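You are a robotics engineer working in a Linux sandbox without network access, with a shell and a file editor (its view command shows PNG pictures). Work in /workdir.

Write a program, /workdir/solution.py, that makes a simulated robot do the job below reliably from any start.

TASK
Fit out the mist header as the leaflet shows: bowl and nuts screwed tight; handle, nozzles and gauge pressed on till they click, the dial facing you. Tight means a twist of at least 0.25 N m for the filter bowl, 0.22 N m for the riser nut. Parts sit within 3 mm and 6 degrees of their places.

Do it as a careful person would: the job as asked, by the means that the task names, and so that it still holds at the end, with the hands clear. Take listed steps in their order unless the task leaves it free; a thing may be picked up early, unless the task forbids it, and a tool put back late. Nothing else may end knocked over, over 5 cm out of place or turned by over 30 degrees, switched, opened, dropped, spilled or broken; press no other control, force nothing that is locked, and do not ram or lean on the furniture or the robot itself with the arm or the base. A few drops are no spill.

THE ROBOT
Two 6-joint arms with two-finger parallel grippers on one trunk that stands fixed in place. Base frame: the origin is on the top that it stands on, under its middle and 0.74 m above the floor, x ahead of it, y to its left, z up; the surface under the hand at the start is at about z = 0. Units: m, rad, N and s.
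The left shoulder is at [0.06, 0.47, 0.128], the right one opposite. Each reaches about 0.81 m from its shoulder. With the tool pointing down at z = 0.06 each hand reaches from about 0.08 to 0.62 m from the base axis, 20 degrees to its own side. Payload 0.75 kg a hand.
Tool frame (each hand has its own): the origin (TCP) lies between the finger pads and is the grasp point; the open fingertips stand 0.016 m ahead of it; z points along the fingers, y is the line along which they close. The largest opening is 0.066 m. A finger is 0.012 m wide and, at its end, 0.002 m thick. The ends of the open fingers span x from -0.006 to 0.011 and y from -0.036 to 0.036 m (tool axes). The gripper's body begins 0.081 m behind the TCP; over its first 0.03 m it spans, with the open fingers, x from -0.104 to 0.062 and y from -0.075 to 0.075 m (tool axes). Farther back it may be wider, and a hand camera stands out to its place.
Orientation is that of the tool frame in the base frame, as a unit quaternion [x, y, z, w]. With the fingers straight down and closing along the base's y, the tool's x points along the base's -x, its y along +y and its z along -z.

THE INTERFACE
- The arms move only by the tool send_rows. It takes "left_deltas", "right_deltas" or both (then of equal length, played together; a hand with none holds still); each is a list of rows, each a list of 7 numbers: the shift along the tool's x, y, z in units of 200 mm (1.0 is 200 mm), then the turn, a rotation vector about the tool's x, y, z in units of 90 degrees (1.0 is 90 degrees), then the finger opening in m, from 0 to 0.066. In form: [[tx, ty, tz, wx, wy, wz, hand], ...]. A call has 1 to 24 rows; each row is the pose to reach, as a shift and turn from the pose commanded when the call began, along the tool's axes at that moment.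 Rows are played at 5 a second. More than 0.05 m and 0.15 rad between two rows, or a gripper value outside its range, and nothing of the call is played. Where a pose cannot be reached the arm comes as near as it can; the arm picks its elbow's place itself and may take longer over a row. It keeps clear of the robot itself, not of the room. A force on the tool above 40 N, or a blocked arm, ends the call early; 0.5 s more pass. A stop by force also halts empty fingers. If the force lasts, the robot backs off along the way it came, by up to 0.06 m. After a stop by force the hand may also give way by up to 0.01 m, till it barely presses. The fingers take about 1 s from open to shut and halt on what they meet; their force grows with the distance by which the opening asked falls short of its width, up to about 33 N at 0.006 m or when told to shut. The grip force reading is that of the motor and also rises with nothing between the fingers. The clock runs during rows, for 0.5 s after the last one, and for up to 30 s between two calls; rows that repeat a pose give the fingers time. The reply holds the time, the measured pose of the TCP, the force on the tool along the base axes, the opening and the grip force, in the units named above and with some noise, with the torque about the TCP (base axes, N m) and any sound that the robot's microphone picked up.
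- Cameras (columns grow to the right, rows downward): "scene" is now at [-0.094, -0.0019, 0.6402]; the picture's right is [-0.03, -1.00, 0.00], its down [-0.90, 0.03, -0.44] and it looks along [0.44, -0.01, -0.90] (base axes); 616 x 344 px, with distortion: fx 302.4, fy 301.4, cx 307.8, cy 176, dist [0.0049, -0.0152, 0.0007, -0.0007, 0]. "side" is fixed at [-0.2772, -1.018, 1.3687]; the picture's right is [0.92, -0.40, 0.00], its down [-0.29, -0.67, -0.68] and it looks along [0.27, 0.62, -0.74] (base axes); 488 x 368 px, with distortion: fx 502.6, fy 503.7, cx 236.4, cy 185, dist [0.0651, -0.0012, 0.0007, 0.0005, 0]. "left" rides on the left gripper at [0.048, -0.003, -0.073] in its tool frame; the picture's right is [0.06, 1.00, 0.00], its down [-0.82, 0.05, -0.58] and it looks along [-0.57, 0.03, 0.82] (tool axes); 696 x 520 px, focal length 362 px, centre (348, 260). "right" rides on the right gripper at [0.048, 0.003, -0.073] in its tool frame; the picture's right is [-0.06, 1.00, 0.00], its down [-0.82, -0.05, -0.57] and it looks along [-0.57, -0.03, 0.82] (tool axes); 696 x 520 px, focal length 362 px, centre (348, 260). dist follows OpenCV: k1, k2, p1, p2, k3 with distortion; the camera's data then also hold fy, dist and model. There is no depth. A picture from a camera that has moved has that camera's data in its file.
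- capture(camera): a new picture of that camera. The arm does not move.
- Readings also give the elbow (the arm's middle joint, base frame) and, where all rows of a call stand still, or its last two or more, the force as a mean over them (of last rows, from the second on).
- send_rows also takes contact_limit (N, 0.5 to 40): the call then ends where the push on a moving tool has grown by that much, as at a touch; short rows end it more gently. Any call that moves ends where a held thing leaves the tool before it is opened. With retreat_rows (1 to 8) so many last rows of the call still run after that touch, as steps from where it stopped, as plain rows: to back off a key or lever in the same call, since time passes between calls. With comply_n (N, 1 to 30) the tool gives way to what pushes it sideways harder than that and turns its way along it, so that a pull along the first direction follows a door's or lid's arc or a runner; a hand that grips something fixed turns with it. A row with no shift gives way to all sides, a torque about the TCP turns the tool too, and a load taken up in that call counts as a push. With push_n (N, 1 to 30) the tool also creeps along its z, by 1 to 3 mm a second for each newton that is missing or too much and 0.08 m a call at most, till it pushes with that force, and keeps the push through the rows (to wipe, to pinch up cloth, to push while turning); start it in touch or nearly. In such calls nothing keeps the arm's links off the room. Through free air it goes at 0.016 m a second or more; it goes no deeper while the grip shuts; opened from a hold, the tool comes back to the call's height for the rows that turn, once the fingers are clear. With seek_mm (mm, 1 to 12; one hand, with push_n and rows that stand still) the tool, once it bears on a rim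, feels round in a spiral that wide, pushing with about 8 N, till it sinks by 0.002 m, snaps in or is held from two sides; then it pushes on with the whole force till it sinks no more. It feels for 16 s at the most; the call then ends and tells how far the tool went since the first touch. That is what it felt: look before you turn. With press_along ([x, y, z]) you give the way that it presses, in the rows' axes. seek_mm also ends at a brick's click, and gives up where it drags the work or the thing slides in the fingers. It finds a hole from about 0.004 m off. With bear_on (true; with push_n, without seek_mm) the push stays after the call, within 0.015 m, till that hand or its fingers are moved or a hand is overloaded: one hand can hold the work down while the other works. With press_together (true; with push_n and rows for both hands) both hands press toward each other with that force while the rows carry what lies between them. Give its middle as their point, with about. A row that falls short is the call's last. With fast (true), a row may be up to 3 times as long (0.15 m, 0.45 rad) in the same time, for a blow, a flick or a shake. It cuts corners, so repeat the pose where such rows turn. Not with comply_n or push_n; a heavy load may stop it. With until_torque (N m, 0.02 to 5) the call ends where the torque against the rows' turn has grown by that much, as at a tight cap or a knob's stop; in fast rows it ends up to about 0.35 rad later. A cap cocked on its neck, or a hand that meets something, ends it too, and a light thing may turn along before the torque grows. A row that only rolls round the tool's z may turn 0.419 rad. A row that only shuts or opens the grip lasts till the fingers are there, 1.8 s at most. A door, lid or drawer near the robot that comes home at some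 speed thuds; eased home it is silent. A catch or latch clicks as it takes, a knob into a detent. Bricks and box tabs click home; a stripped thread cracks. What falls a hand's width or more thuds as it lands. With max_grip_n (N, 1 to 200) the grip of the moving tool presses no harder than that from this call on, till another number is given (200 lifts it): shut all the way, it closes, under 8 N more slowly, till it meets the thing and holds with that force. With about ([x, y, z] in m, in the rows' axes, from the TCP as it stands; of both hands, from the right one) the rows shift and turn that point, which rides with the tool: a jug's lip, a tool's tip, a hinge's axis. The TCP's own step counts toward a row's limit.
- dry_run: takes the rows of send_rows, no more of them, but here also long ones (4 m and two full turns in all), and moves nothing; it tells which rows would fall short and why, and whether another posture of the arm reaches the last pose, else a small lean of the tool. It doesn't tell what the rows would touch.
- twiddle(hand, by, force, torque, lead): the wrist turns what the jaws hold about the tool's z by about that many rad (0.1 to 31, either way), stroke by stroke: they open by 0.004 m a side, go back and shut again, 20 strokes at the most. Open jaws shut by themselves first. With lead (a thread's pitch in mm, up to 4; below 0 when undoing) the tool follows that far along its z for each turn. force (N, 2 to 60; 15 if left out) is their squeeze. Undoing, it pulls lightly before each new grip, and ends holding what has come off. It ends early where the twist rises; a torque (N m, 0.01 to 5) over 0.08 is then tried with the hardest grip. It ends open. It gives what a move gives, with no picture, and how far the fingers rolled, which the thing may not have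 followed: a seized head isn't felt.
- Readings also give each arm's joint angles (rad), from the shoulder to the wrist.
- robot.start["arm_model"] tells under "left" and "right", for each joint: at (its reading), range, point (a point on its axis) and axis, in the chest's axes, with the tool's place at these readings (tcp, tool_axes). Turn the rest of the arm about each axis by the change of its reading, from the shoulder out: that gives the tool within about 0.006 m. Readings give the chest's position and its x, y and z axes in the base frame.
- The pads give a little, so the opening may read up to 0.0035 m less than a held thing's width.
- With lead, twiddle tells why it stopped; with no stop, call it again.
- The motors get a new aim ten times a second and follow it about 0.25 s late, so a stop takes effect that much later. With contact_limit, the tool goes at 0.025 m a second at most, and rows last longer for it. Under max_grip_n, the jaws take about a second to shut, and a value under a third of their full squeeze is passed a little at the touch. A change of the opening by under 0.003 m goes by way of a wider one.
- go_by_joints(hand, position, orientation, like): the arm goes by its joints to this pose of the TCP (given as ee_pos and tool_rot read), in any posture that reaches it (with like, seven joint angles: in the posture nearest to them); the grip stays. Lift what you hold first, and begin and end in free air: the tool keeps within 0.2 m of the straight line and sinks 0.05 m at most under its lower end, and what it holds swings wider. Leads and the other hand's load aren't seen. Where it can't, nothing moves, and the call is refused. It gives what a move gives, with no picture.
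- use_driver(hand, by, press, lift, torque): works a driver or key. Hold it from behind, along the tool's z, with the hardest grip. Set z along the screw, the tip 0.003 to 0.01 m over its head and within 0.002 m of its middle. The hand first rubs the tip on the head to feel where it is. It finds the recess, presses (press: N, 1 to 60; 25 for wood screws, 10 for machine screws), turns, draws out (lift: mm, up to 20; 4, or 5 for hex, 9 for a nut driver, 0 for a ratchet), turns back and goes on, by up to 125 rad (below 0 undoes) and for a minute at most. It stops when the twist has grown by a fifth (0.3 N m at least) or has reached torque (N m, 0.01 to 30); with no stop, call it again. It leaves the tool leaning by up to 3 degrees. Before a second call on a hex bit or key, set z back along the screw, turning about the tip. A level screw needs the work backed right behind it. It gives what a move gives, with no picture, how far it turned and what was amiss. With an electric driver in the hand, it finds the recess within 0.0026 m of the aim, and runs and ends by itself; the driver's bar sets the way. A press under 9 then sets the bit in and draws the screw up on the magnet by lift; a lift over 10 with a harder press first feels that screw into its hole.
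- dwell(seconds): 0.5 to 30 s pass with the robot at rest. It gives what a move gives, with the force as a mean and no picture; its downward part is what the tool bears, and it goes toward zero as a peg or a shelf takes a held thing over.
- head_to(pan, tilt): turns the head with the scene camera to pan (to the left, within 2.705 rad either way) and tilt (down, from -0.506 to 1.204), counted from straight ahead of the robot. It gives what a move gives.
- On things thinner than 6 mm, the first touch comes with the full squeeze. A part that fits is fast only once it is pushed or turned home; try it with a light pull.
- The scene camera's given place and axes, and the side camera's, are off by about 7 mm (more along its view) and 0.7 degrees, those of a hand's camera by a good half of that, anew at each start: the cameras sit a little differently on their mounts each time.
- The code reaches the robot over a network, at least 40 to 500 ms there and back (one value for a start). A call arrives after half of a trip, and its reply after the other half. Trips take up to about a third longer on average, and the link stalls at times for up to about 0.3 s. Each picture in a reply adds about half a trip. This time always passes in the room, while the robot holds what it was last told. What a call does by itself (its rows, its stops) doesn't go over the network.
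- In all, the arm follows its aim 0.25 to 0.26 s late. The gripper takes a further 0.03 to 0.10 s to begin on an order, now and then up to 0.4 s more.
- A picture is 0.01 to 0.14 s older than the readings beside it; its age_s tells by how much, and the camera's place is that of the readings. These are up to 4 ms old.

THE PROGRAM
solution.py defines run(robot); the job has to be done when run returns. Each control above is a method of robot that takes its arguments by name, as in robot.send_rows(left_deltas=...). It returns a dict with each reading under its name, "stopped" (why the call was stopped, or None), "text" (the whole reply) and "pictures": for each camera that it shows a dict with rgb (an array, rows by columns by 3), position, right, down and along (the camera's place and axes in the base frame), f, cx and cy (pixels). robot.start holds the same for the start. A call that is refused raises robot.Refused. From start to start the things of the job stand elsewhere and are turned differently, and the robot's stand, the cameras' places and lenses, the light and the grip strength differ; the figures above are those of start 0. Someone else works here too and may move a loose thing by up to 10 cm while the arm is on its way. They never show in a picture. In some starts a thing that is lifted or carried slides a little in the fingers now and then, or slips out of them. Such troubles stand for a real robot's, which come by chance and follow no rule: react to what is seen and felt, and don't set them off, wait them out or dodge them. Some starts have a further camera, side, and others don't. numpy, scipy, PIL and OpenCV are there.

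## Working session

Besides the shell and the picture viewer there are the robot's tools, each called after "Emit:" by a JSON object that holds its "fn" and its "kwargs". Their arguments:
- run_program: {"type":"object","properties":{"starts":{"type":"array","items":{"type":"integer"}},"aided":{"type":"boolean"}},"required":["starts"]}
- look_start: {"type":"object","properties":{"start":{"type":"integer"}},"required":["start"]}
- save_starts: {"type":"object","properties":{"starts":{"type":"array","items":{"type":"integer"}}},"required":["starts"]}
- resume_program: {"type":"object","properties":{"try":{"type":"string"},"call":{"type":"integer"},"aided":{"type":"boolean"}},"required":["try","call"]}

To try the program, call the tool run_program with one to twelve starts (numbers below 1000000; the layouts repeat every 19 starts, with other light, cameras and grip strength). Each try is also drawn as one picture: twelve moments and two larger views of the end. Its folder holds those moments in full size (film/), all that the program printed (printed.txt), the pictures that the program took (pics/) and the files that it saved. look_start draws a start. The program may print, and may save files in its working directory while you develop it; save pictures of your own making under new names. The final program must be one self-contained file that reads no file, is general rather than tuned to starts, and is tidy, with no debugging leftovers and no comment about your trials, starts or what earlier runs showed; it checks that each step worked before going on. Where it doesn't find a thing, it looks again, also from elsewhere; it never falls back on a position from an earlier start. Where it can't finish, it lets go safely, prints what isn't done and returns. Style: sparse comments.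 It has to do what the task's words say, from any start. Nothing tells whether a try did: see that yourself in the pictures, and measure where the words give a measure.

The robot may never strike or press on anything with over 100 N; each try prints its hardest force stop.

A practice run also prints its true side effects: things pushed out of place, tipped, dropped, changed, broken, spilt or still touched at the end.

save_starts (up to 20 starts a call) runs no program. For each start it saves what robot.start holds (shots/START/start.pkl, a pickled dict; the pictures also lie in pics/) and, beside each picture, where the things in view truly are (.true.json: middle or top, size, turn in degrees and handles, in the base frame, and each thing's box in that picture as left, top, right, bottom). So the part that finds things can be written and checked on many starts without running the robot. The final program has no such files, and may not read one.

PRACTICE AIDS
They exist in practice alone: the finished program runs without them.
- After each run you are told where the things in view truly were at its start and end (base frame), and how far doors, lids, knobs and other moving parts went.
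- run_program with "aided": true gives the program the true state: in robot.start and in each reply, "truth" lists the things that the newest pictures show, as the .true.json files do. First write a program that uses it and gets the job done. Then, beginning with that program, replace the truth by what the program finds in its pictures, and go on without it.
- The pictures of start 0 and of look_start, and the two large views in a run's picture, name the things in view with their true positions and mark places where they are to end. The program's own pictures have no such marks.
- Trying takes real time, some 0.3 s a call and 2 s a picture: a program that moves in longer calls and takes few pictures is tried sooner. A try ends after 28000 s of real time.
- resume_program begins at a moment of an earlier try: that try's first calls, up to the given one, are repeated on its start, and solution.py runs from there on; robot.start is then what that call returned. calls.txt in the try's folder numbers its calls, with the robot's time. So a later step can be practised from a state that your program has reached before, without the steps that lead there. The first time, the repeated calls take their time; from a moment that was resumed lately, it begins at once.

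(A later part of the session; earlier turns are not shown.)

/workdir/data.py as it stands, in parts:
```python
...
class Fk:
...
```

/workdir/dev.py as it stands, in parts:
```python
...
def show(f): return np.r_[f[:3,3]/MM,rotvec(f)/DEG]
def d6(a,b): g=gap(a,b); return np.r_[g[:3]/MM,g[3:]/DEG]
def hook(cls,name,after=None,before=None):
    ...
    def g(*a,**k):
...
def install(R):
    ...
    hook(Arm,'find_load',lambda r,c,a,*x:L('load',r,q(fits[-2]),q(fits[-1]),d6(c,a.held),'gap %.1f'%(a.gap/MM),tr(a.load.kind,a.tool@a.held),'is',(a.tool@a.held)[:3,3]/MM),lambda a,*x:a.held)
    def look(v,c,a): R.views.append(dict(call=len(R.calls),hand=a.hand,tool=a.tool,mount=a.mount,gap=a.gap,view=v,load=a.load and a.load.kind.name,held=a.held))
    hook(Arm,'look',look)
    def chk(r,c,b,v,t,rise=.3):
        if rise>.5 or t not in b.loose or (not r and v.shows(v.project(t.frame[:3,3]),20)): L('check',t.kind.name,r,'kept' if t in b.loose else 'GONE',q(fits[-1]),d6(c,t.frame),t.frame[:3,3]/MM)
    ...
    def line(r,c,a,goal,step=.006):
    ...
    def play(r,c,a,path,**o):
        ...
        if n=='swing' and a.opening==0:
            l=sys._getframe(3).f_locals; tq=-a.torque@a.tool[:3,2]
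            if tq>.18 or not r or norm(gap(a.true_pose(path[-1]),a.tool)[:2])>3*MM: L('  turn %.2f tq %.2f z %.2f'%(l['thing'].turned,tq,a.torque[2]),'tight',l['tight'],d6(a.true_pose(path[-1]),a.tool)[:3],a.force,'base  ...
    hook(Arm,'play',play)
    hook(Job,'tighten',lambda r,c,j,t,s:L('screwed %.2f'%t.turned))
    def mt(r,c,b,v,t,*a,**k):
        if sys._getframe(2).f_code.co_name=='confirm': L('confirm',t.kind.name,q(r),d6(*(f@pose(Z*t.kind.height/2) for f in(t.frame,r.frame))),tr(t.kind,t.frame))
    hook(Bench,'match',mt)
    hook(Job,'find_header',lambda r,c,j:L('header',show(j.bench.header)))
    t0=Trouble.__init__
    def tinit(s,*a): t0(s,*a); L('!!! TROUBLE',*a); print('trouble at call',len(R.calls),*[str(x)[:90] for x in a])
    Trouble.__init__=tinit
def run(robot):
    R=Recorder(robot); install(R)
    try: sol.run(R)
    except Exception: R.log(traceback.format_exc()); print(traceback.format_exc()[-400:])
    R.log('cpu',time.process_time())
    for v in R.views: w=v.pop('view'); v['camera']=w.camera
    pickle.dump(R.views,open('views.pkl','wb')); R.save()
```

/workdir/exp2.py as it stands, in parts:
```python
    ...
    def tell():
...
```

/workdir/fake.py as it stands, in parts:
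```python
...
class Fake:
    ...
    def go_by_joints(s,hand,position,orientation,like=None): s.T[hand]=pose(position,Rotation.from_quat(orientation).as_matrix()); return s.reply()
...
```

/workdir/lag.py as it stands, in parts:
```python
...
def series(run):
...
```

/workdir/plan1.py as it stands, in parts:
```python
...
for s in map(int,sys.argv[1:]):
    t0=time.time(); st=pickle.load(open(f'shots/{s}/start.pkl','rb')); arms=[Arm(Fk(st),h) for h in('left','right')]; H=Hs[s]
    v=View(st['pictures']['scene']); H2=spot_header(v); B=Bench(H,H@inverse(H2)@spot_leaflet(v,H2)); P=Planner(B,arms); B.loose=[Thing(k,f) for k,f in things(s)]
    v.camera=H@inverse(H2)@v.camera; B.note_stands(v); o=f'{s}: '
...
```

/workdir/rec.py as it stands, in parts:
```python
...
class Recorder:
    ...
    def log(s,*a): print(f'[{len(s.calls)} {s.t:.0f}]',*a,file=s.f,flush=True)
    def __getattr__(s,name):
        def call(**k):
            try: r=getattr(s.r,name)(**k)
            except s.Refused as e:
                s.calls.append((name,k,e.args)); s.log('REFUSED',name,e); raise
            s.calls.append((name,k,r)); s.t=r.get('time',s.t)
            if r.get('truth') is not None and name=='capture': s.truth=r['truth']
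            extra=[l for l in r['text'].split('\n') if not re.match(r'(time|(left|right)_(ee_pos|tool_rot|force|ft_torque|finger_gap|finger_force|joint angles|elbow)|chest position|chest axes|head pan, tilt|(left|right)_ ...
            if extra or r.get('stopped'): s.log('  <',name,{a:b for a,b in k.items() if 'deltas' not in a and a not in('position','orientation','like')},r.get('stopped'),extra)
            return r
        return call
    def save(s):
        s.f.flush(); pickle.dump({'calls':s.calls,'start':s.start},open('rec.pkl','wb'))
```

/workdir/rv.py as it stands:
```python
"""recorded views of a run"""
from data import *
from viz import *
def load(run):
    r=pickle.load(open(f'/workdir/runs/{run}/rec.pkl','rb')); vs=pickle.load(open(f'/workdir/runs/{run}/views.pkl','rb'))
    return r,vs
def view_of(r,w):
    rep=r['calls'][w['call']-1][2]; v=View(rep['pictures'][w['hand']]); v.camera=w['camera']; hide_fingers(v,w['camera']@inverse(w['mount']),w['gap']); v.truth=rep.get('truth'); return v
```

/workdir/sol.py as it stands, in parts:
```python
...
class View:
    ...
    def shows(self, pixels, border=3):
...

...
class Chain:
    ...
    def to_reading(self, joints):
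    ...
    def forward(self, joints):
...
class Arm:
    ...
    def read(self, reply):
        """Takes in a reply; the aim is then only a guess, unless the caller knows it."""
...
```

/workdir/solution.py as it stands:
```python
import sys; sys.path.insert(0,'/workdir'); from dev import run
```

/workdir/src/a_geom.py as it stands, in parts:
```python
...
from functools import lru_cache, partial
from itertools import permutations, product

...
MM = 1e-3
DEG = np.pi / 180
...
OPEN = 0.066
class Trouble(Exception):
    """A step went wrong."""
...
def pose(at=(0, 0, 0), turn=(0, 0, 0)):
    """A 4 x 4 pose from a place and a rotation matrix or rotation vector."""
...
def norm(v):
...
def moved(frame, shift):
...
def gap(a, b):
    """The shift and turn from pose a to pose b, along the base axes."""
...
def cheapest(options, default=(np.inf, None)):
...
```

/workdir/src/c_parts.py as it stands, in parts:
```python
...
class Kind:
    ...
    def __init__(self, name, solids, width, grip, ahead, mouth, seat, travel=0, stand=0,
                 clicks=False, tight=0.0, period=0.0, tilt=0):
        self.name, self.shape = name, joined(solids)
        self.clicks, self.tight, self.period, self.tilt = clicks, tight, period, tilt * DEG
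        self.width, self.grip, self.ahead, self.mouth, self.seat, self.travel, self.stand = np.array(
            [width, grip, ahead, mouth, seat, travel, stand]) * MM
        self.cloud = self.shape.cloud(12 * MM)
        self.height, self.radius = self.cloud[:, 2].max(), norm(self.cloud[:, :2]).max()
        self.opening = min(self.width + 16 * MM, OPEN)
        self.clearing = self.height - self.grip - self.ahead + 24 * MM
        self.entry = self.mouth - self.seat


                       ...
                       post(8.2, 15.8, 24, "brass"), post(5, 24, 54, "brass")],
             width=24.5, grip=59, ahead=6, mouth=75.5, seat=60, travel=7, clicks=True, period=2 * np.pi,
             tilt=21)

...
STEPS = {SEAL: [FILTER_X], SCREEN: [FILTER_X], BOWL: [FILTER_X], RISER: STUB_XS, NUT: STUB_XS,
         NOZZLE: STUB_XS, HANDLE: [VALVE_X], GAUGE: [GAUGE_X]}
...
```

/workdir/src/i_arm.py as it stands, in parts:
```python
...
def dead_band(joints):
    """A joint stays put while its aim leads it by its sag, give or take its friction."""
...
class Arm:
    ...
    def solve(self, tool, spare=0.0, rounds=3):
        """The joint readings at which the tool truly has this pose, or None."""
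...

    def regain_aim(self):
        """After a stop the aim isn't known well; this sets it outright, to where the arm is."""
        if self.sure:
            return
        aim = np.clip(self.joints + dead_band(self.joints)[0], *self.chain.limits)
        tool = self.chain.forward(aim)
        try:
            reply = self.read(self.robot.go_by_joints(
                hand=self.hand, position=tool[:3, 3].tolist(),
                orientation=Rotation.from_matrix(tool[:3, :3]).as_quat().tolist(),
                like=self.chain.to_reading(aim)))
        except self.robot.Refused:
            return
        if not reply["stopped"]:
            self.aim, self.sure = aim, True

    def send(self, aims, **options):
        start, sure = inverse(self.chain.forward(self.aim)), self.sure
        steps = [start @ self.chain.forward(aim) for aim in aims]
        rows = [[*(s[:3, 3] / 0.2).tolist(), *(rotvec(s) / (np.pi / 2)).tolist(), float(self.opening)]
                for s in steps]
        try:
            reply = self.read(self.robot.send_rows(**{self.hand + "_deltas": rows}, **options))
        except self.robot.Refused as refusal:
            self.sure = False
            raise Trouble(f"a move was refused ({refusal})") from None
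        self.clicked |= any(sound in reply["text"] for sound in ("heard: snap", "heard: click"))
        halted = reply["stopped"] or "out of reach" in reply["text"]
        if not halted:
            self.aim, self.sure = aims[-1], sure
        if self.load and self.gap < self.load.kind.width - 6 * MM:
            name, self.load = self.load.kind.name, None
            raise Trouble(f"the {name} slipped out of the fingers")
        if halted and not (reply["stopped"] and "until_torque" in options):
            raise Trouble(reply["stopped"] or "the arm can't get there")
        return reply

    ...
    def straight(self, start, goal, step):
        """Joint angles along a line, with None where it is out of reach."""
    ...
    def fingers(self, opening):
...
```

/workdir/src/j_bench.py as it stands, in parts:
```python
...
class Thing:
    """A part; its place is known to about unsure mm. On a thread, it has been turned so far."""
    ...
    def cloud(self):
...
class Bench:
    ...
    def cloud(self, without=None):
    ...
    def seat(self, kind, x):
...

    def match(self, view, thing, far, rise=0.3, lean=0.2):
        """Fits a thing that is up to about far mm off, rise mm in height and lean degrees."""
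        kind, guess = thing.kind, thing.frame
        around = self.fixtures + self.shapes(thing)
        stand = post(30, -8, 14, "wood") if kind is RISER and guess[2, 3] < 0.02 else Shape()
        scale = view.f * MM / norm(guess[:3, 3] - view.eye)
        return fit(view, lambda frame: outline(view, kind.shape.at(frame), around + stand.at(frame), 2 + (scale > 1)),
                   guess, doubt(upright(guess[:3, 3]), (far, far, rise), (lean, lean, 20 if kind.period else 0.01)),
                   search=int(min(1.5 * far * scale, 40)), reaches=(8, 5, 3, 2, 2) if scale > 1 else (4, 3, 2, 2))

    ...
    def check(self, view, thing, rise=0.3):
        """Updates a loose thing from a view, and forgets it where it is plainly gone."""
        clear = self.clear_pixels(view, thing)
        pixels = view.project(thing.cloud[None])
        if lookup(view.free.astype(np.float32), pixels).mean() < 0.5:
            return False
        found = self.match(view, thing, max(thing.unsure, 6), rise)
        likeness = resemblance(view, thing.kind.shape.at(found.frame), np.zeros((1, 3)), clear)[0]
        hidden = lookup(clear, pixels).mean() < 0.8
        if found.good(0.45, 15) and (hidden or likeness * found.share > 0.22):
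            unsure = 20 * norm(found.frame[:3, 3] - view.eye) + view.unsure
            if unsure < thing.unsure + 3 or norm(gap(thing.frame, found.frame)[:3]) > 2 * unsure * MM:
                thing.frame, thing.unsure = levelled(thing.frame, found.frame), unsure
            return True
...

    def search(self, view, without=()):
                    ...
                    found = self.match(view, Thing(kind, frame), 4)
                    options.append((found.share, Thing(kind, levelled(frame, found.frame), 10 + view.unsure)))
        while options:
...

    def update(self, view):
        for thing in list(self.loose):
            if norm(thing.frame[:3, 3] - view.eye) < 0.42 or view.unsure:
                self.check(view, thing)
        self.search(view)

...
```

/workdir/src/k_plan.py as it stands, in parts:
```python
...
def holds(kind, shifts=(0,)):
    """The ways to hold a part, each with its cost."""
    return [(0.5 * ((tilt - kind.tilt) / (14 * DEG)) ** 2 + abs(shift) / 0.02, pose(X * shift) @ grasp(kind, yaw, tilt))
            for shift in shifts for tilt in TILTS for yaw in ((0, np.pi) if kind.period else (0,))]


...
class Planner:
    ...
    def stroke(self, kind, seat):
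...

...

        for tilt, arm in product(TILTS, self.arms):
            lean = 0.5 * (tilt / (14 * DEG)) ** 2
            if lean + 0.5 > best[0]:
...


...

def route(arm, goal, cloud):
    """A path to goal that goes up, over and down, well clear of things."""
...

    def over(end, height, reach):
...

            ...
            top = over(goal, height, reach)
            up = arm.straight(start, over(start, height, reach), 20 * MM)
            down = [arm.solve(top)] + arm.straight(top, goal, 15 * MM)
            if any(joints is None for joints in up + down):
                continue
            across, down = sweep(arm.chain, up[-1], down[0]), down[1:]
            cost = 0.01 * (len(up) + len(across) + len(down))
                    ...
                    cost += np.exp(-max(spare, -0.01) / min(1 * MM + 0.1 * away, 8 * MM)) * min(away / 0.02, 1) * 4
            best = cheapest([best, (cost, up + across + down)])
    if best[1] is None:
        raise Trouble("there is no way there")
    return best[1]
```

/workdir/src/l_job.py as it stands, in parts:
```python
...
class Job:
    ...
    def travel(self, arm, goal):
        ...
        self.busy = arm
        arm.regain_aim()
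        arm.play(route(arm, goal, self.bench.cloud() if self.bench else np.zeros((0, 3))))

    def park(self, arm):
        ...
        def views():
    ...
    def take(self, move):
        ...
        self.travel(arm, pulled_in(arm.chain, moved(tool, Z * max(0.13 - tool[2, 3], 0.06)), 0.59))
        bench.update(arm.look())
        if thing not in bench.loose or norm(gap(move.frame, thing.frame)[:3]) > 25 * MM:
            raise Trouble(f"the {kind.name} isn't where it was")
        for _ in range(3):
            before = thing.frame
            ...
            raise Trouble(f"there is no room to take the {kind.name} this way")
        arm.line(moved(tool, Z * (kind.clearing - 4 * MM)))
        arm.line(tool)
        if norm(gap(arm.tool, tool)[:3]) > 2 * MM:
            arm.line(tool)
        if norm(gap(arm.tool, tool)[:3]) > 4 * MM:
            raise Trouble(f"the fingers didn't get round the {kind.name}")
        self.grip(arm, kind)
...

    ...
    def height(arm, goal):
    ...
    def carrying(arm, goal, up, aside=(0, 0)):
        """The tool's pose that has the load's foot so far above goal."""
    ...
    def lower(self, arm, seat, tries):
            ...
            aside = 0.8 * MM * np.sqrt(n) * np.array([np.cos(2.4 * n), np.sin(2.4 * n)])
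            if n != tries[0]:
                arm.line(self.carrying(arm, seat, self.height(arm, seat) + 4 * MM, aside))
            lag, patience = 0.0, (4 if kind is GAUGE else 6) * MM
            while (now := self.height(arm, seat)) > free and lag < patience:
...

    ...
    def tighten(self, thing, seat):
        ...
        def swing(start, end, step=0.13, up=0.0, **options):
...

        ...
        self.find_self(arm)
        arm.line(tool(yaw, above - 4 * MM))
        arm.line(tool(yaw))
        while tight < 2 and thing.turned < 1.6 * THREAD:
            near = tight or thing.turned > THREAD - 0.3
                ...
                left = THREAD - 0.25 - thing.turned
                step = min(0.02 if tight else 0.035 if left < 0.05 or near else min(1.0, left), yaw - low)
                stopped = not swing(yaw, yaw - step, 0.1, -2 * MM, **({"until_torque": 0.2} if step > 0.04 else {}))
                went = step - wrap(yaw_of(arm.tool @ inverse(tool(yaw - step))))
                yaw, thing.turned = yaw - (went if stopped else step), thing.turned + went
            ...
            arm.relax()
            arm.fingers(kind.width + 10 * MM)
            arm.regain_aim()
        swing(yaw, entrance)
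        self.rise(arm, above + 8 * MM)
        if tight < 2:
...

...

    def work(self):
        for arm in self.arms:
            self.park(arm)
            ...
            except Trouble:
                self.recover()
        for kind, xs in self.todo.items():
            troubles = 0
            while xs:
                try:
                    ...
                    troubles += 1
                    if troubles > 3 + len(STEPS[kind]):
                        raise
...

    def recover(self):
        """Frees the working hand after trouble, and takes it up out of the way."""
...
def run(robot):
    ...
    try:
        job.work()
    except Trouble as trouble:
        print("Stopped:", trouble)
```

```bash
cd /workdir && cat > lag7.py <<'E'
from lag import *
import sys
for run in sys.argv[1:]:
  S=series(run)
  for h in('left','right'):
    p=None; since=0; acc=[]
    def flush(tag):
        global acc
        if acc:
            o=''
            for j in(0,3,4,5):
                up=[l[j] for l,d in acc if d[j]>.004]; dn=[l[j] for l,d in acc if d[j]<-.004]
                o+=' | j%d %5.1f %5.1f'%(j,np.median(up)*1e3 if up else np.nan,np.median(dn)*1e3 if dn else np.nan)
            print(run,h[0],tag,'since',since,len(acc),o)
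        acc=[]
    for s in S:
        if s['h']!=h: continue
        if s['n']=='go_by_joints':
            if len(acc)>8: flush(s['i'])
            acc=[]; since=0
        since+=1
        if p is not None and s['aims'][-1] is not None and s['q'][2]>.5 and abs(s['f'][2])<6 and p['aims'][-1] is not None:
            A=np.vstack([p['aims'][-1]]+[a for a in s['aims'] if a is not None]); d=A[-1]-A[-2]; w=s['q']-p['q']
            acc.append((s['aims'][-1]-s['q'],np.where((d*w>0)&(abs(w)>.004),w,0)))
        p=s
        if len(acc)>=25: flush(s['i'])
    flush('end')
E
python3 lag7.py 017_start2 017_start3
```

```text
017_start2 l 50 since 26 25  | j0   3.1   nan | j3   nan   5.0 | j4   1.6  -0.4 | j5   1.2   nan
017_start2 l 85 since 52 25  | j0   1.9   nan | j3   nan   nan | j4   1.8  -0.7 | j5   nan  -8.3
017_start2 l 112 since 77 25  | j0  -3.2   0.6 | j3   1.2   3.4 | j4  -2.6  -0.3 | j5   8.4  -7.1
017_start2 l 137 since 102 25  | j0   nan   nan | j3   4.1   1.9 | j4   nan   6.4 | j5   8.7 -10.9
017_start2 l 816 since 129 25  | j0  -9.2  -4.3 | j3   nan   nan | j4  -3.6  -5.1 | j5  13.6 -10.6
017_start2 l 883 since 183 25  | j0  -0.9 -11.7 | j3   nan   1.9 | j4  -1.0  -4.7 | j5  -2.3  -6.6
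017_start2 l 924 since 220 25  | j0  -1.0 -10.0 | j3   6.6   nan | j4   2.0  -9.2 | j5   0.7  -7.8
017_start2 l 962 since 246 25  | j0   3.0   nan | j3   6.8   2.6 | j4  -3.5  -6.5 | j5  -7.3  -8.2
017_start2 l end since 248 2  | j0   nan   nan | j3   nan   nan | j4   nan   0.4 | j5   nan  -9.5
017_start2 r 184 since 26 25  | j0  -1.8  -3.1 | j3   nan   0.9 | j4  -0.1  -4.3 | j5   3.8  -0.0
017_start2 r 223 since 53 25  | j0   nan  -4.6 | j3  -0.4   nan | j4   1.0  -3.7 | j5   7.0  -7.0
017_start2 r 254 since 79 25  | j0   1.9   nan | j3   nan   1.5 | j4  -1.4  -4.0 | j5   7.5 -10.2
017_start2 r 279 since 104 25  | j0   1.8  -1.9 | j3   2.2  -0.7 | j4   5.2   4.7 | j5   9.1  -9.7
017_start2 r 307 since 132 25  | j0   nan   nan | j3   3.8   0.2 | j4   1.3  -7.1 | j5   8.3  -6.7
017_start2 r 336 since 161 25  | j0   nan   nan | j3   nan   nan | j4   1.3   nan | j5   7.1   nan
017_start2 r 365 since 190 25  | j0   nan   nan | j3   nan   nan | j4   nan   4.3 | j5   9.8   nan
017_start2 r 394 since 215 25  | j0   nan   3.4 | j3  -2.4   1.9 | j4   7.4  -0.7 | j5  13.2 -10.0
017_start2 r 430 since 246 25  | j0  -1.7   nan | j3  -0.8   nan | j4   9.6   1.3 | j5   0.9  -8.2
017_start2 r 455 since 271 25  | j0   nan   1.3 | j3   nan   nan | j4   6.0   9.4 | j5   7.9 -12.7
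017_start2 r 513 since 48 25  | j0   nan   nan | j3   nan   nan | j4   nan   4.1 | j5   9.0  -3.6
017_start2 r 546 since 81 25  | j0   nan   nan | j3   nan   nan | j4   nan   nan | j5   8.8   nan
017_start2 r 582 since 117 25  | j0   nan   nan | j3   nan   nan | j4   2.7   nan | j5   8.8   nan
017_start2 r 616 since 148 25  | j0   nan   2.3 | j3   nan   1.5 | j4  -0.3  -4.0 | j5  11.6  -8.1
017_start2 r 648 since 174 25  | j0   3.5   nan | j3  -1.3   nan | j4   3.6   4.0 | j5   2.6  -5.0
017_start2 r 674 since 200 25  | j0   0.7  -5.6 | j3  -2.3   nan | j4   8.7   8.7 | j5  10.3  -6.5
017_start2 r 699 since 225 25  | j0   nan   nan | j3   nan   nan | j4   8.9   3.0 | j5  10.3 -10.5
017_start2 r 730 since 254 25  | j0   4.9   1.2 | j3   nan   2.4 | j4   5.0  -0.6 | j5  11.9  -9.3
017_start2 r 777 since 291 25  | j0   nan  -2.6 | j3  -1.1   0.3 | j4   3.1  -0.3 | j5  -2.2   3.7
017_start2 r end since 314 15  | j0   7.5  -2.3 | j3  -1.1  -2.5 | j4   6.2  -1.7 | j5   7.8  -3.6
017_start3 l 61 since 25 25  | j0   nan  -5.5 | j3  -0.8   nan | j4   2.5  -8.4 | j5   0.4  -4.8
017_start3 l 96 since 51 25  | j0   6.7   nan | j3   nan  -3.7 | j4   1.2  -1.5 | j5   2.2  -4.1
017_start3 l 125 since 78 25  | j0  -4.3   0.9 | j3   0.6   0.2 | j4   3.7  -2.2 | j5  11.3  -8.7
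017_start3 l 153 since 106 25  | j0   nan   1.6 | j3   0.0   0.1 | j4   0.1   0.0 | j5  11.0  -5.1
017_start3 l 214 since 132 25  | j0   6.5  -5.1 | j3   0.3  -3.3 | j4  -4.8  -2.8 | j5   7.1  -3.3
017_start3 l 255 since 162 25  | j0   nan   0.4 | j3   nan  -3.4 | j4  -3.2  -4.0 | j5   0.9  -2.5
017_start3 l 280 since 187 25  | j0   nan   nan | j3   0.7   0.3 | j4  -0.2   3.3 | j5   8.2  -8.3
017_start3 l 317 since 29 25  | j0   0.0   nan | j3   nan   0.7 | j4  -0.6   3.5 | j5   6.5 -11.3
017_start3 l 342 since 54 25  | j0   nan   nan | j3   nan   nan | j4   nan   nan | j5   8.2   nan
017_start3 l 368 since 80 25  | j0   nan   nan | j3   nan   nan | j4   nan   1.5 | j5   6.4   nan
017_start3 l 395 since 107 25  | j0   nan   nan | j3   nan   nan | j4   nan   3.6 | j5   8.5   nan
017_start3 l 574 since 139 25  | j0   4.5   nan | j3   4.3   nan | j4   2.9  -5.5 | j5  12.0  -6.0
017_start3 l 622 since 182 25  | j0   2.4  -5.7 | j3   5.7  -0.6 | j4   1.3  -1.5 | j5   5.6  -8.5
017_start3 l 671 since 231 25  | j0   2.4  -5.6 | j3   7.3  -0.9 | j4  -0.3  -1.6 | j5  10.0 -11.8
017_start3 l 709 since 269 25  | j0   2.3  -6.9 | j3   6.2  -3.3 | j4  -6.2   2.9 | j5   5.9  -9.5
017_start3 l 777 since 303 25  | j0   8.4  -8.1 | j3   2.9  -1.6 | j4  -1.3   0.2 | j5  12.2 -10.9
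017_start3 l end since 317 7  | j0   5.0   nan | j3   nan   0.2 | j4   5.3  -7.1 | j5   2.3  -8.4
017_start3 r 201 since 26 25  | j0   nan  -7.3 | j3   2.4   0.0 | j4  -2.9  -7.6 | j5   2.7  -4.7
017_start3 r 451 since 52 25  | j0  11.9  -8.1 | j3  -1.9  -8.6 | j4  -4.3 -16.2 | j5   6.1  -3.5
017_start3 r 484 since 81 25  | j0   nan   4.5 | j3  -0.7  -6.9 | j4  -5.6 -14.0 | j5   4.9  -1.3
017_start3 r 541 since 136 25  | j0   7.7   nan | j3   nan  -5.0 | j4 -19.9 -22.3 | j5   7.8   nan
017_start3 r 737 since 162 25  | j0  10.3  -3.2 | j3   1.2  -5.9 | j4  -6.0 -14.5 | j5   7.5 -11.4
017_start3 r end since 192 22  | j0  -9.5  -4.7 | j3  -5.9  -6.1 | j4  -4.5 -15.5 | j5   9.3  -3.4
```

```bash
cd /workdir && python3 - <<'E'
from rv import *
r,vs=load('017_start3')
a=Arm(Fk(r['start']),'right'); print(a.chain.limits, a.chain.hand,a.chain.upper,a.chain.fore)
for i in (792,793,795,797,801):
    n,k,rep=r['calls'][i]; a.read(rep); print(i+1,n,a.joints,rep['time'])
t=0
for i,(n,k,rep) in enumerate(r['calls']):
    if isinstance(rep,dict):
        if n=='go_by_joints': print(i+1,round(rep['time']-t,2),rep['text'][:0],end='; ')
        t=rep['time']
E
grep -c . runs/017_start2/calls.txt; grep -c capture runs/017_start2/calls.txt; grep "MOVE\|screwed" runs/017_start2/log.txt | cut -c1-40 | tr '\n' ' '; ls -la --time-style=full-iso runs/017_start*/log.txt runs/017_start*/solution.py runs/017_start*/film.png
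```

```text
[[-3.05 -1.62 -0.16 -3.05 -1.83 -3.05]
 [ 3.05  1.42  2.91  3.05  2.2   3.05]] 0.19975217145252763 0.3059430665989997 0.29996818164598726
793 send_rows [-0.34 -0.46  1.7  -0.01  1.9  -0.34] 1417.8
794 send_rows [-0.34 -0.46  1.7  -0.01  1.9  -0.34] 1419.5
796 send_rows [-0.33 -0.34  1.34 -0.    2.15 -0.32] 1423.9
798 send_rows [-0.33 -0.32  1.29 -0.    2.18 -0.32] 1428.1
802 send_rows [-0.33 -0.32  1.29 -0.    2.18 -0.32] 1438.2
1 0.8 ; 3 0.9 ; 966
119
[23 65] === MOVE seal left x -105 from [ [44 104] === MOVE screen left x -105 fro [63 130] === MOVE bowl left x -105 from  [155 323] screwed 18.86 [156 323] === MOVE riser right x 190 fro [178 365] === MOVE riser right x 120 fro [198 393] === MOVE riser right x 50 from [218 425] === MOVE nut right x 120 from  [386 698] screwed 20.91 [387 698] === MOVE nut right x 50 from [ [609 1089] screwed 22.14 [610 1089] === MOVE nut right x 190 from [726 1339] screwed 19.25 [727 1339] === MOVE nozzle right x 190 f [753 1384] === MOVE nozzle right x 120 f [778 1427] === MOVE nozzle right x 50 fr [805 1473] === MOVE handle left x -190 f [837 1528] === MOVE gauge left x -25 fro [847 1550] === MOVE gauge left x -25 fro [939 1716] === MOVE gauge left x -25 fro [950 1742] === MOVE gauge left x -25 fro [961 1768] === MOVE gauge left x -25 fro -rw-r--r-- 1 agent agent 1698332 1970-01-01 00:00:00.000000000 +0000 runs/017_start13/film.png
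-rw-r--r-- 1 agent agent    2703 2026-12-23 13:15:59.236976812 +0000 runs/017_start13/log.txt
-rw-r--r-- 1 agent agent      63 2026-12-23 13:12:09.012667091 +0000 runs/017_start13/solution.py
-rw-r--r-- 1 agent agent 1492598 1970-01-01 00:00:00.000000000 +0000 runs/017_start2/film.png
-rw-r--r-- 1 agent agent   30318 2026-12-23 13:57:33.220864810 +0000 runs/017_start2/log.txt
-rw-r--r-- 1 agent agent      63 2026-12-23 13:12:08.053492997 +0000 runs/017_start2/solution.py
-rw-r--r-- 1 agent agent 1682892 1970-01-01 00:00:00.000000000 +0000 runs/017_start3/film.png
-rw-r--r-- 1 agent agent   23334 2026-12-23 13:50:11.676884639 +0000 runs/017_start3/log.txt
-rw-r--r-- 1 agent agent      63 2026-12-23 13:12:08.182621359 +0000 runs/017_start3/solution.py
-rw-r--r-- 1 agent agent 1639294 1970-01-01 00:00:00.000000000 +0000 runs/017_start6/film.png
-rw-r--r-- 1 agent agent   14040 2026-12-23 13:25:37.824950828 +0000 runs/017_start6/log.txt
-rw-r--r-- 1 agent agent      63 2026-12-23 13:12:09.221562890 +0000 runs/017_start6/solution.pyTraceback (most recent call last):
  File "<stdin>", line 10, in <module>
KeyError: 'time'
```

```bash
cd /workdir && awk -F'[][ ]' '$2>=218 && $2<=730' runs/017_start2/log.txt | grep -v "down\|load\|self" | cut -c1-170 | head -120
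```

```text
[218 425] confirm riser 1.00/201 [ 0.3  0.  -0.1  0.   0.2  0. ] TRUE [390. -50.] z66 tilt0 yaw-136.0
[218 425] === MOVE nut right x 120 from [ 389.9 -392.6   -0. ] to False tilt -0 yaw -165
[222 438] check nut True kept 0.64/147 [-1.1  0.   0.8  0.   0.  -0. ] [ 392.3 -388.5    0.8]
[247 476] confirm nut 0.82/78 [-0.7  0.2  1.7 -0.1 -2.7 -0. ] TRUE [ 390. -120.] z76 tilt0 yaw-46.0
[247 476] stroke right 0 [ 5.7 11.6  8.6]
[354 662]   turn 20.46 tq 0.19 z 0.19 tight 0 [1.  0.8 1.2] [3.8 3.8 4.5] base 0.11
[355 663]   turn 20.49 tq 0.21 z 0.21 tight 0 [0.9 0.9 1. ] [6.4 5.6 7.1] base 0.11
[356 664]   turn 20.51 tq 0.30 z 0.30 tight 0 [1.1 0.7 1. ] [0.6 0.7 0.3] base 0.11
[357 665]   turn 20.53 tq 0.34 z 0.34 tight 0 [1.  0.7 1.1] [ 1.4 -1.3  0.6] base 0.11
[358 666]   turn 20.56 tq 0.34 z 0.34 tight 0 [0.7 0.5 1.1] [1.1 0.8 2. ] base 0.11
[359 667]   turn 20.58 tq 0.36 z 0.36 tight 0 [0.4 0.5 0.9] [4.9 3.7 6.8] base 0.11
[360 668]   turn 20.61 tq 0.35 z 0.35 tight 0 [-0.2  0.5  1. ] [-1.1 -1.4  2. ] base 0.11
[361 669]   turn 20.63 tq 0.30 z 0.30 tight 0 [-0.1  0.5  0.9] [ 0.3 -0.8  3.2] base 0.11
[362 670]   turn 20.66 tq 0.35 z 0.35 tight 0 [0.1 0.5 0.8] [ 0.4 -1.   2.5] base 0.11
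[363 671]   turn 20.68 tq 0.27 z 0.27 tight 0 [-0.2  0.4  0.8] [-0.5 -0.7  2.4] base 0.11
[364 672]   turn 20.70 tq 0.22 z 0.22 tight 0 [-0.2  0.5  0.7] [0.6 0.  3. ] base 0.11
[366 674]   turn 20.76 tq 0.29 z 0.29 tight 0 [-0.3  0.7  0.5] [-1.5 -1.5  0.6] base 0.11
[367 675]   turn 20.78 tq 0.42 z 0.42 tight 0 [-0.   0.7  0.6] [-2.9 -2.9  0.2] base 0.11
[372 681]   turn 20.81 tq 0.25 z 0.25 tight 1 [-0.3  0.2  1. ] [-3.4 -4.7  1.5] base 0.11
[373 682]   turn 20.81 tq 0.25 z 0.25 tight 1 [-0.1  0.4  1. ] [-3.6 -5.4  0.6] base 0.11
[374 683]   turn 20.83 tq 0.28 z 0.28 tight 1 [0.2 0.6 0.8] [-0.3 -0.5  1.9] base 0.11
[375 684]   turn 20.83 tq 0.28 z 0.28 tight 1 [-0.   0.4  0.8] [-3.  -2.9  0.2] base 0.11
[376 685]   turn 20.84 tq 0.26 z 0.26 tight 1 [-0.1  0.4  0.9] [-2.5 -3.1  0.2] base 0.11
[378 687]   turn 20.87 tq 0.21 z 0.21 tight 1 [-0.4  0.2  0.8] [ 1.8  1.3 -0.6] base 0.11
[379 688]   turn 20.89 tq 0.35 z 0.35 tight 1 [-0.2  0.3  0.8] [2.  0.6 4.4] base 0.11
[380 689]   turn 20.90 tq 0.39 z 0.39 tight 1 [-0.   0.4  0.9] [-0.2 -3.   2.3] base 0.11
[381 690]   turn 20.90 tq 0.39 z 0.39 tight 1 [-0.   0.4  0.6] [1.5 1.  5.5] base 0.11
[382 691]   turn 20.91 tq 0.46 z 0.46 tight 1 [0.  0.5 0.8] [5.2 4.4 1.7] base 0.11
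[386 698] screwed 20.91
[387 698] confirm nut 0.85/86 [-0.9 -0.3  2.4  2.2 -1.3 -0. ] TRUE [ 390. -120.] z69 tilt0 yaw-173.0
[387 698] === MOVE nut right x 50 from [ 546.6 -237.1    0. ] to False tilt 7 yaw -150
[389 707] check nut False kept 0.27/40 [0. 0. 0. 0. 0. 0.] [ 546.6 -237.1    0. ]
[391 710] check nut True kept 0.82/185 [ 4.6  1.4  3.4  0.   0.  -0. ] [ 551.2 -235.7    3.5]
[393 725] check nut True kept 0.72/156 [-2.6 -0.4 -2.8  0.   0.  -0. ] [ 548.6 -236.1    0.7]
[423 774] confirm nut 0.87/85 [-0.2 -0.8  1.7  1.3 -1.4  0. ] TRUE [390. -50.] z76 tilt0 yaw-109.0
[423 774] stroke right 0 [ 5.8 11.7 10.9]
[463 904]   < send_rows {'until_torque': 0.2} stopped in row 5 (right hand): the torque grew by the amount asked; the commanded pose is now the measured one ['stopped in 
[463 904]   turn 17.58 tq 0.24 z 0.24 tight 0 [ 0.3 -0.8 -0.4] [-0.3 -0.6  0.2] base 0.11
[588 1055]   turn 21.96 tq 0.24 z 0.24 tight 0 [-0.1  1.1  2. ] [3.7 3.2 7.3] base 0.11
[589 1056]   turn 21.98 tq 0.31 z 0.31 tight 0 [-0.2  1.1  1.9] [0.6 2.1 2.9] base 0.11
[590 1057]   turn 22.01 tq 0.39 z 0.39 tight 0 [-0.1  1.1  2. ] [-1.  -0.2  3. ] base 0.11
[591 1058]   turn 22.02 tq 0.51 z 0.51 tight 0 [-0.2  1.1  1.8] [3.1 2.4 4.8] base 0.11
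[597 1067]   turn 22.05 tq 0.20 z 0.20 tight 1 [0.7 0.1 5.9] [-4.5 -6.1  1.8] base 0.11
[598 1068]   turn 22.06 tq 0.21 z 0.21 tight 1 [ 0.9 -0.1  5.8] [2.4 1.5 7.9] base 0.11
[600 1070]   turn 22.09 tq 0.22 z 0.22 tight 1 [0.8 0.  5.7] [ 0.4 -0.7  5.5] base 0.11
[601 1071]   turn 22.10 tq 0.21 z 0.21 tight 1 [ 1.1 -0.   5.5] [-0.3 -0.1  6.8] base 0.11
[602 1072]   turn 22.11 tq 0.38 z 0.38 tight 1 [ 0.9 -0.1  5.4] [-0.7 -2.8  5.9] base 0.11
[603 1074]   turn 22.12 tq 0.29 z 0.29 tight 1 [ 0.7 -0.   5.4] [-0.4 -2.4  3.7] base 0.11
[604 1075]   turn 22.13 tq 0.49 z 0.49 tight 1 [0.4 0.3 5.7] [1.6 0.4 7.5] base 0.11
[609 1089] screwed 22.14
[610 1089] confirm nut 0.69/67 [ 0.5 -0.1  0.5  1.4  2.7  0. ] TRUE [390. -50.] z69 tilt0 yaw14.0
[610 1089] === MOVE nut right x 190 from [ 150.6 -338.7   -0. ] to False tilt -7 yaw -135
[613 1100] check nut False kept 0.40/55 [0. 0. 0. 0. 0. 0.] [ 150.6 -338.7   -0. ]
[615 1104] check nut True kept 0.58/132 [ 3.7  4.3  0.4  0.   0.  -0. ] [ 154.3 -334.4    0.4]
[617 1106] check nut True kept 0.66/151 [-0.   0.3 -0.4  0.   0.   0. ] [ 154.3 -334.1    0. ]
[642 1148] confirm nut 0.88/72 [ 0.1 -0.3 -0.1  0.3 -0.1  0. ] TRUE [ 390. -190.] z76 tilt0 yaw25.0
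[642 1148] stroke right 0 [ 5.6 11.5  8.5]
[701 1303]   turn 19.01 tq 0.20 z 0.20 tight 0 [-0.3  2.7  1.6] [-4.2 -1.6 -0.5] base 0.11
[702 1304]   turn 19.02 tq 0.21 z 0.21 tight 0 [-0.2  2.5  1.5] [-2.5  1.1  0.5] base 0.11
[705 1307]   turn 19.09 tq 0.31 z 0.31 tight 0 [0.4 1.6 1.6] [2.8 3.3 4.4] base 0.11
[706 1308]   turn 19.11 tq 0.33 z 0.33 tight 0 [0.6 1.7 1.4] [5.2 4.1 6.7] base 0.11
[707 1310]   turn 19.13 tq 0.37 z 0.37 tight 0 [0.6 1.6 1.4] [2.5 2.4 5.9] base 0.11
[708 1311]   turn 19.15 tq 0.48 z 0.48 tight 0 [0.6 1.4 1.4] [1.  2.7 6.5] base 0.11
[713 1318]   turn 19.16 tq 0.21 z 0.21 tight 1 [0.4 0.6 2.1] [3.2 3.3 6.8] base 0.11
[714 1320]   turn 19.17 tq 0.27 z 0.27 tight 1 [0.6 0.7 2.2] [-2.3 -2.9  0. ] base 0.11
[715 1321]   turn 19.17 tq 0.23 z 0.23 tight 1 [0.4 0.9 2.2] [0.3 0.1 1.5] base 0.11
[716 1322]   turn 19.19 tq 0.23 z 0.23 tight 1 [0.4 0.9 2.3] [-3.2 -2.8 -0.6] base 0.11
[719 1326]   turn 19.23 tq 0.33 z 0.33 tight 1 [0.7 0.5 2.2] [1.1 1.2 4.1] base 0.11
[720 1327]   turn 19.23 tq 0.36 z 0.36 tight 1 [0.6 0.7 2.1] [ 1.3 -0.4  4.5] base 0.11
[721 1328]   turn 19.24 tq 0.37 z 0.37 tight 1 [0.7 0.8 2.1] [-1.7 -1.   2.3] base 0.11
[722 1329]   turn 19.24 tq 0.46 z 0.46 tight 1 [0.7 0.7 2.1] [-0.4 -0.8  2.5] base 0.11
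[726 1339] screwed 19.25
[727 1339] confirm nut 0.86/80 [-0.4 -0.1  0.9  2.3 -2.2  0. ] TRUE [ 390. -190.] z69 tilt0 yaw-11.0
[727 1339] === MOVE nozzle right x 190 from [ 335.7 -450.    -0. ] to False tilt -0 yaw 180
```

```bash
cd /workdir && cp -r src src_v2 && python3 - <<'E'
import re
def sub(f,a,b,n=1):
    s=open(f).read(); assert s.count(a)>=1,(f,a); open(f,'w').write(s.replace(a,b) if n==0 else s.replace(a,b,n))
A='src/i_arm.py'
s=open(A).read()
i=s.index('    def regain_aim(self):'); j=s.index('    def send(self')
s=s[:i]+'''    def set_aim(self, aim):
        """Gives the motors their aim outright; rows only shift it, and their small errors add up."""
        aim = np.clip(aim, *self.chain.limits)
        tool = self.chain.forward(aim)
        try:
            reply = self.read(self.robot.go_by_joints(
                hand=self.hand, position=tool[:3, 3].tolist(),
                orientation=Rotation.from_matrix(tool[:3, :3]).as_quat().tolist(),
                like=self.chain.to_reading(aim)))
        except self.robot.Refused:
            return
        if not reply["stopped"]:
            self.aim, self.sure = aim, True

    def regain_aim(self):
        self.set_aim(self.joints + dead_band(self.joints)[0])

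    def settle(self, goal, within):
        """Corrects the last few millimetres, mainly sideways; tells how far off the tool stays."""
        for left in range(4, -1, -1):
            joints, miss = self.solve(goal), norm(gap(self.tool, goal)[:3] * (1, 1, 0.4))
            if joints is None or miss < within or miss > 15 * MM or not left:
                return miss
            way = np.sign(joints - self.joints) * (np.abs(joints - self.joints) > 0.7e-3)
            sag, friction = dead_band(joints)
            self.set_aim(joints + sag + way * np.maximum(friction, way * (self.aim - self.joints - sag)))

'''+s[j:]
open(A,'w').write(s)
J='src/l_job.py'
sub(J,'''        arm.regain_aim()
        arm.play(route(arm, goal, self.bench.cloud() if self.bench else np.zeros((0, 3))))
''','''        if not arm.sure:
            arm.regain_aim()
        arm.play(route(arm, goal, self.bench.cloud() if self.bench else np.zeros((0, 3))))
        arm.set_aim(arm.aim)
''')
sub(J,'''        bench.update(arm.look())
        if thing not in bench.loose or norm(gap(move.frame, thing.frame)[:3]) > 25 * MM:
            raise Trouble(f"the {kind.name} isn't where it was")
''','''        bench.update(arm.look(), thing)
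        if thing not in bench.loose or norm(gap(move.frame, thing.frame)[:3]) > 25 * MM:
            raise Trouble(f"the {kind.name} isn't where it was")
''')
sub(J,'''        arm.line(moved(tool, Z * (kind.clearing - 4 * MM)))
        arm.line(tool)
        if norm(gap(arm.tool, tool)[:3]) > 2 * MM:
            arm.line(tool)
        if norm(gap(arm.tool, tool)[:3]) > 4 * MM:
''','''        arm.settle(moved(tool, Z * (kind.clearing - 4 * MM)), 1.5 * MM)
        arm.line(tool)
        if arm.settle(tool, 1 * MM) > 3 * MM:
''')
sub(J,'''            if n != tries[0]:
                arm.line(self.carrying(arm, seat, self.height(arm, seat) + 4 * MM, aside))
''','''            above = self.carrying(arm, seat, min(self.height(arm, seat) + 4 * MM, kind.entry + 3 * MM), aside)
            if n != tries[0]:
                arm.line(above)
            arm.settle(above, 0.7 * MM)
''')
sub(J,'''            arm.fingers(kind.width + 10 * MM)
            arm.regain_aim()
''','''            arm.fingers(kind.width + 10 * MM)
            if not arm.sure:
                arm.regain_aim()
''')
sub(J,'''        arm.line(tool(yaw, above - 4 * MM))
        arm.line(tool(yaw))
''','''        arm.settle(tool(yaw, above - 4 * MM), 1.5 * MM)
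        arm.line(tool(yaw))
''')
sub(J,'''                step = min(0.02 if tight else 0.035 if left < 0.05 or near else min(1.0, left), yaw - low)
                stopped = not swing(yaw, yaw - step, 0.1, -2 * MM, **({"until_torque": 0.2} if step > 0.04 else {}))
''','''                step = min(0.025 if tight or twist > 0.05 else 0.08 if near else np.clip(left, 0.08, 1), yaw - low)
                stopped = not swing(yaw, yaw - step, 0.1, -2 * MM, **({"until_torque": 0.2} if step > 0.1 else {}))
''')
sub(J,'''    def work(self):
        for arm in self.arms:''','''    def prepare(self):
        for arm in self.arms:''')
sub(J,'''                self.recover()
        for kind, xs in self.todo.items():''','''                self.recover()

    def assemble(self):
        for kind, xs in self.todo.items():''')
sub(J,'''        job.work()
''','''        job.prepare()
        job.assemble()
''')
sub(J,'troubles > 3 + len(STEPS[kind])','troubles > 5 + len(STEPS[kind])')
B='src/j_bench.py'
sub(B,'''        found = self.match(view, thing, max(thing.unsure, 6), rise)
''','''        guesses = [thing.frame]
        if thing.kind.stand and thing.unsure > 6:
            guesses = [pose((*thing.frame[:2, 3], z), thing.frame[:3, :3]) for z in (thing.kind.stand, 0)]
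        found = max((self.match(view, thing, max(thing.unsure, 6), rise, guess=guess) for guess in guesses),
                    key=lambda option: option.share + 5 * option.frame[2, 3])
''')
sub(B,'''    def match(self, view, thing, far, rise=0.3, lean=0.2):''','''    def match(self, view, thing, far, rise=0.3, lean=0.2, guess=None):''')
sub(B,'kind, guess = thing.kind, thing.frame\n','kind, guess = thing.kind, thing.frame if guess is None else guess\n')
sub(B,'''                    options.append((found.share, Thing''','''                    options.append((found.share * (1 - 10 * (kind.stand - frame[2, 3])), Thing''')
sub(B,'''    def update(self, view):
        for thing in list(self.loose):
            if norm(thing.frame[:3, 3] - view.eye) < 0.42 or view.unsure:
                self.check(view, thing)
''','''    def update(self, view, sought=None):
        """Takes in a view; the thing sought is forgotten unless it shows."""
        for thing in list(self.loose):
            if norm(thing.frame[:3, 3] - view.eye) < 0.42 or view.unsure:
                if not self.check(view, thing) and thing is sought and thing in self.loose:
                    self.loose.remove(thing)
''')
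C='src/c_parts.py'
sub(C,'''clicks=False, tight=0.0, period=0.0, tilt=0):''','''clicks=False, tight=0.0, period=0.0, yaws=(0,), play=16):''')
sub(C,'''self.clicks, self.tight, self.period, self.tilt = clicks, tight, period, tilt * DEG''','''self.clicks, self.tight, self.period, self.yaws = clicks, tight, period, np.array(yaws) * DEG''')
sub(C,'min(self.width + 16 * MM, OPEN)','min(self.width + play * MM, OPEN)')
sub(C,'''width=24.5, grip=59, ahead=6, mouth=75.5, seat=60, travel=7, clicks=True, period=2 * np.pi,
             tilt=21)''','''width=50, grip=55.3, ahead=6, mouth=75.5, seat=60, travel=7, clicks=True, period=2 * np.pi,
             yaws=(90, -90), play=11)''')
K='src/k_plan.py'
sub(K,'''((tilt - kind.tilt) / (14 * DEG))''','''(tilt / (14 * DEG))''')
sub(K,'''for yaw in ((0, np.pi) if kind.period else (0,))]''','''for yaw in kind.yaws]''')
sub(K,'''            up = arm.straight(start, over(start, height, reach), 20 * MM)
            down = [arm.solve(top)] + arm.straight(top, goal, 15 * MM)
            if any(joints is None for joints in up + down):
                continue
''','''            up = [arm.joints] + reachable(arm.straight(start, over(start, height, reach), 20 * MM))
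            down = reachable([arm.solve(goal)] + arm.straight(goal, top, 15 * MM))[::-1]
            if not down:
                raise Trouble("the place is out of reach")
''')
sub(K,'''            best = cheapest([best, (cost, up + across + down)])
    if best[1] is None:
        raise Trouble("there is no way there")
''','''            best = cheapest([best, (cost, up[1:] + across + down)])
''')
sub(K,'''def route(arm''','''def reachable(path):
    return list(takewhile(lambda joints: joints is not None, path))


def route(arm''')
sub('src/a_geom.py','import permutations, product','import permutations, product, takewhile')
E
python3 build.py
python3 - <<'E'
s=open('/workdir/dev.py').read()
s=s.replace("def look(v,c,a): R.views.append(","def look(v,c,a):\n        if R.views: R.views[-1]['camera']=R.views[-1].pop('view').camera\n        R.views.append(")
s=s.replace("    for v in R.views: w=v.pop('view'); v['camera']=w.camera\n","    if R.views: R.views[-1]['camera']=R.views[-1].pop('view').camera\n")
s=s.replace("    hook(Job,'find_header'","""    hook(Arm,'settle',lambda r,c,a,g,w:len(R.calls)>c[0] and L('  settle',c[1],'>',d6(g,a.tool)[:3],len(R.calls)-c[0],'elbow %.2f'%a.joints[2]),lambda a,g,w:(len(R.calls),d6(g,a.tool)[:3]))
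    def ck(j,*a):
        if 'ckpt' not in os.listdir('.'): os.mkdir('ckpt')
        with open('ckpt/%d.pkl'%len(R.calls),'wb') as f: P(f).dump(j)
    hook(Job,'fit_next',None,ck)
    hook(Job,'find_header'""")
s=s.replace("def run(robot):\n    R=Recorder(robot); install(R)\n    try: sol.run(R)\n","""class P(pickle.Pickler):
    def persistent_id(s,o): return o.name if isinstance(o,Kind) else 'ROBOT' if isinstance(o,Recorder) else None
def restore(f,R):
    class U(pickle.Unpickler):
        def persistent_load(s,i): return R if i=='ROBOT' else {k.name:k for k in STEPS}[i]
    return U(open(f,'rb')).load()
def run(robot):
    R=Recorder(robot); install(R); mode=open('/workdir/mode').read().split()
    if mode and mode[0]=='only':
        asm=Job.assemble
        def part(j):
            for k,xs in j.todo.items():
                if k.name not in mode[1:]:
                    ghosts=[Thing(k,j.bench.seat(k,x)) for x in xs]; xs.clear()
                    if k.name not in('handle','gauge'): j.bench.fixed=np.vstack([j.bench.fixed]+[g.cloud for g in ghosts])
            asm(j)
        Job.assemble=part; Job.make_room=lambda j:False
    if mode and mode[0]=='resume':
        def prep(j):
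            j.__dict__.update(restore('/workdir/runs/%s/ckpt/%s.pkl'%tuple(mode[1:3]),R).__dict__); L=R.log('header',show(j.bench.header))
        Job.__init__=lambda j,r:None; Job.prepare=prep
    try: sol.run(R)
""")
s=s.replace("R.log('cpu',time.process_time())","import resource; R.log('cpu',time.process_time(),'mem',resource.getrusage(0).ru_maxrss//1000,'wall',{k:round(v) for k,v in R.wall.items()})")
open('/workdir/dev.py','w').write(s)
s=open('/workdir/rec.py').read()
s=s.replace("s.t=0\n","s.t=0; s.wall={}; s.pics=open('pics.bin','wb')\n")
s=s.replace("            try: r=getattr","            t0=time.time()\n            try: r=getattr")
s=s.replace("s.calls.append((name,k,r)); s.t=","s.wall[name]=s.wall.get(name,0)+time.time()-t0; s.calls.append((name,k,s.light(r))); s.t=")
s=s.replace("    def save(s):\n        s.f.flush();","""    def light(s,r):
        r=dict(r); r['pictures']={c:dict(p) for c,p in (r.get('pictures') or {}).items()}
        for p in r['pictures'].values():
            a=np.ascontiguousarray(p['rgb']); p['rgb']=(s.pics.tell(),a.shape); s.pics.write(a.tobytes())
        return r
    def save(s):
        s.f.flush(); s.pics.close();""")
open('/workdir/rec.py','w').write(s)
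s=open('/workdir/rv.py').read()
s=s.replace("    return r,vs","""    for n,k,rep in r['calls']:
        if isinstance(rep,dict):
            for p in (rep.get('pictures') or {}).values():
                if isinstance(p['rgb'],tuple): p['rgb']=np.memmap(f'/workdir/runs/{run}/pics.bin',np.uint8,'r',*p['rgb'])
    return r,vs""")
open('/workdir/rv.py','w').write(s)
E
df -h /workdir | tail -1; du -sh runs; echo "only handle gauge" > mode; (python3 plan1.py 2 3 9 | cut -c1-400 & python3 plan1.py 5 13 15 | cut -c1-400; wait)
```

```text
/dev/vda        252G  3.8G   78G   5% /
1.9G	runs
2: sea:l-0 scr:l-0 bow:l-0(l0,5.8) ris:r-0 ris:r-0 ris:r7 nut:r-0(r0,5.9) nut:r7(r0,5.9) nut:r-7(r0,5.9) noz:r-0 noz:r-0 noz:r7 han:l-0 gau:r28  26
3: sea:l-0 scr:l-0 bow:l-0(l0,5.9) ris:l7 ris:r14 ris:l14 nut:l7(l0,5.9) nut:r14(r14,2.9) nut:l21(l-14,1.1) noz:r14 noz:l14 noz:r-28 han:l-0 gau:l7  40
9: sea:l-0 scr:l-0 bow:l7(l7,5.9) ris:r-0 ris:r-0 ris:r14 nut:r-0(r0,5.8) nut:r-0(r0,5.8) nut:r14(r14,1.5) noz:r-0 noz:r-0 noz:r14 han:l21 gau:l14  36
5: sea:l-0 scr:l-0 bow:l7(l7,5.9) ris:r-0 ris:r-0 ris:r-0 nut:r-0(r0,5.8) nut:r-0(r0,5.9) nut:r-0(r0,5.8) noz:r-0 noz:r-7 noz:r-0 han:l-0 gau:r7  28
13: sea:l-0 scr:l-0 bow:l-0(l0,5.9) ris:l-0 ris:r7 ris:l7 nut:r7(r7,4.1) nut:r28(l-7,1.2) nut:r-0>R(276,8) nut:l-0(l0,5.8) noz:l-0 noz:r7 noz:l7 han:l-7 [there is no room to handle the gauge]  47
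15: sea:l-0 scr:l-0 bow:l-0(l0,5.8) ris:r-0 ris:r-0 ris:r-0 nut:r-0(r0,5.9) nut:r-0(r0,5.9) nut:r-7(r0,5.9) noz:r-0 noz:r-0 noz:r-0 han:l-0 gau:l7  39
```

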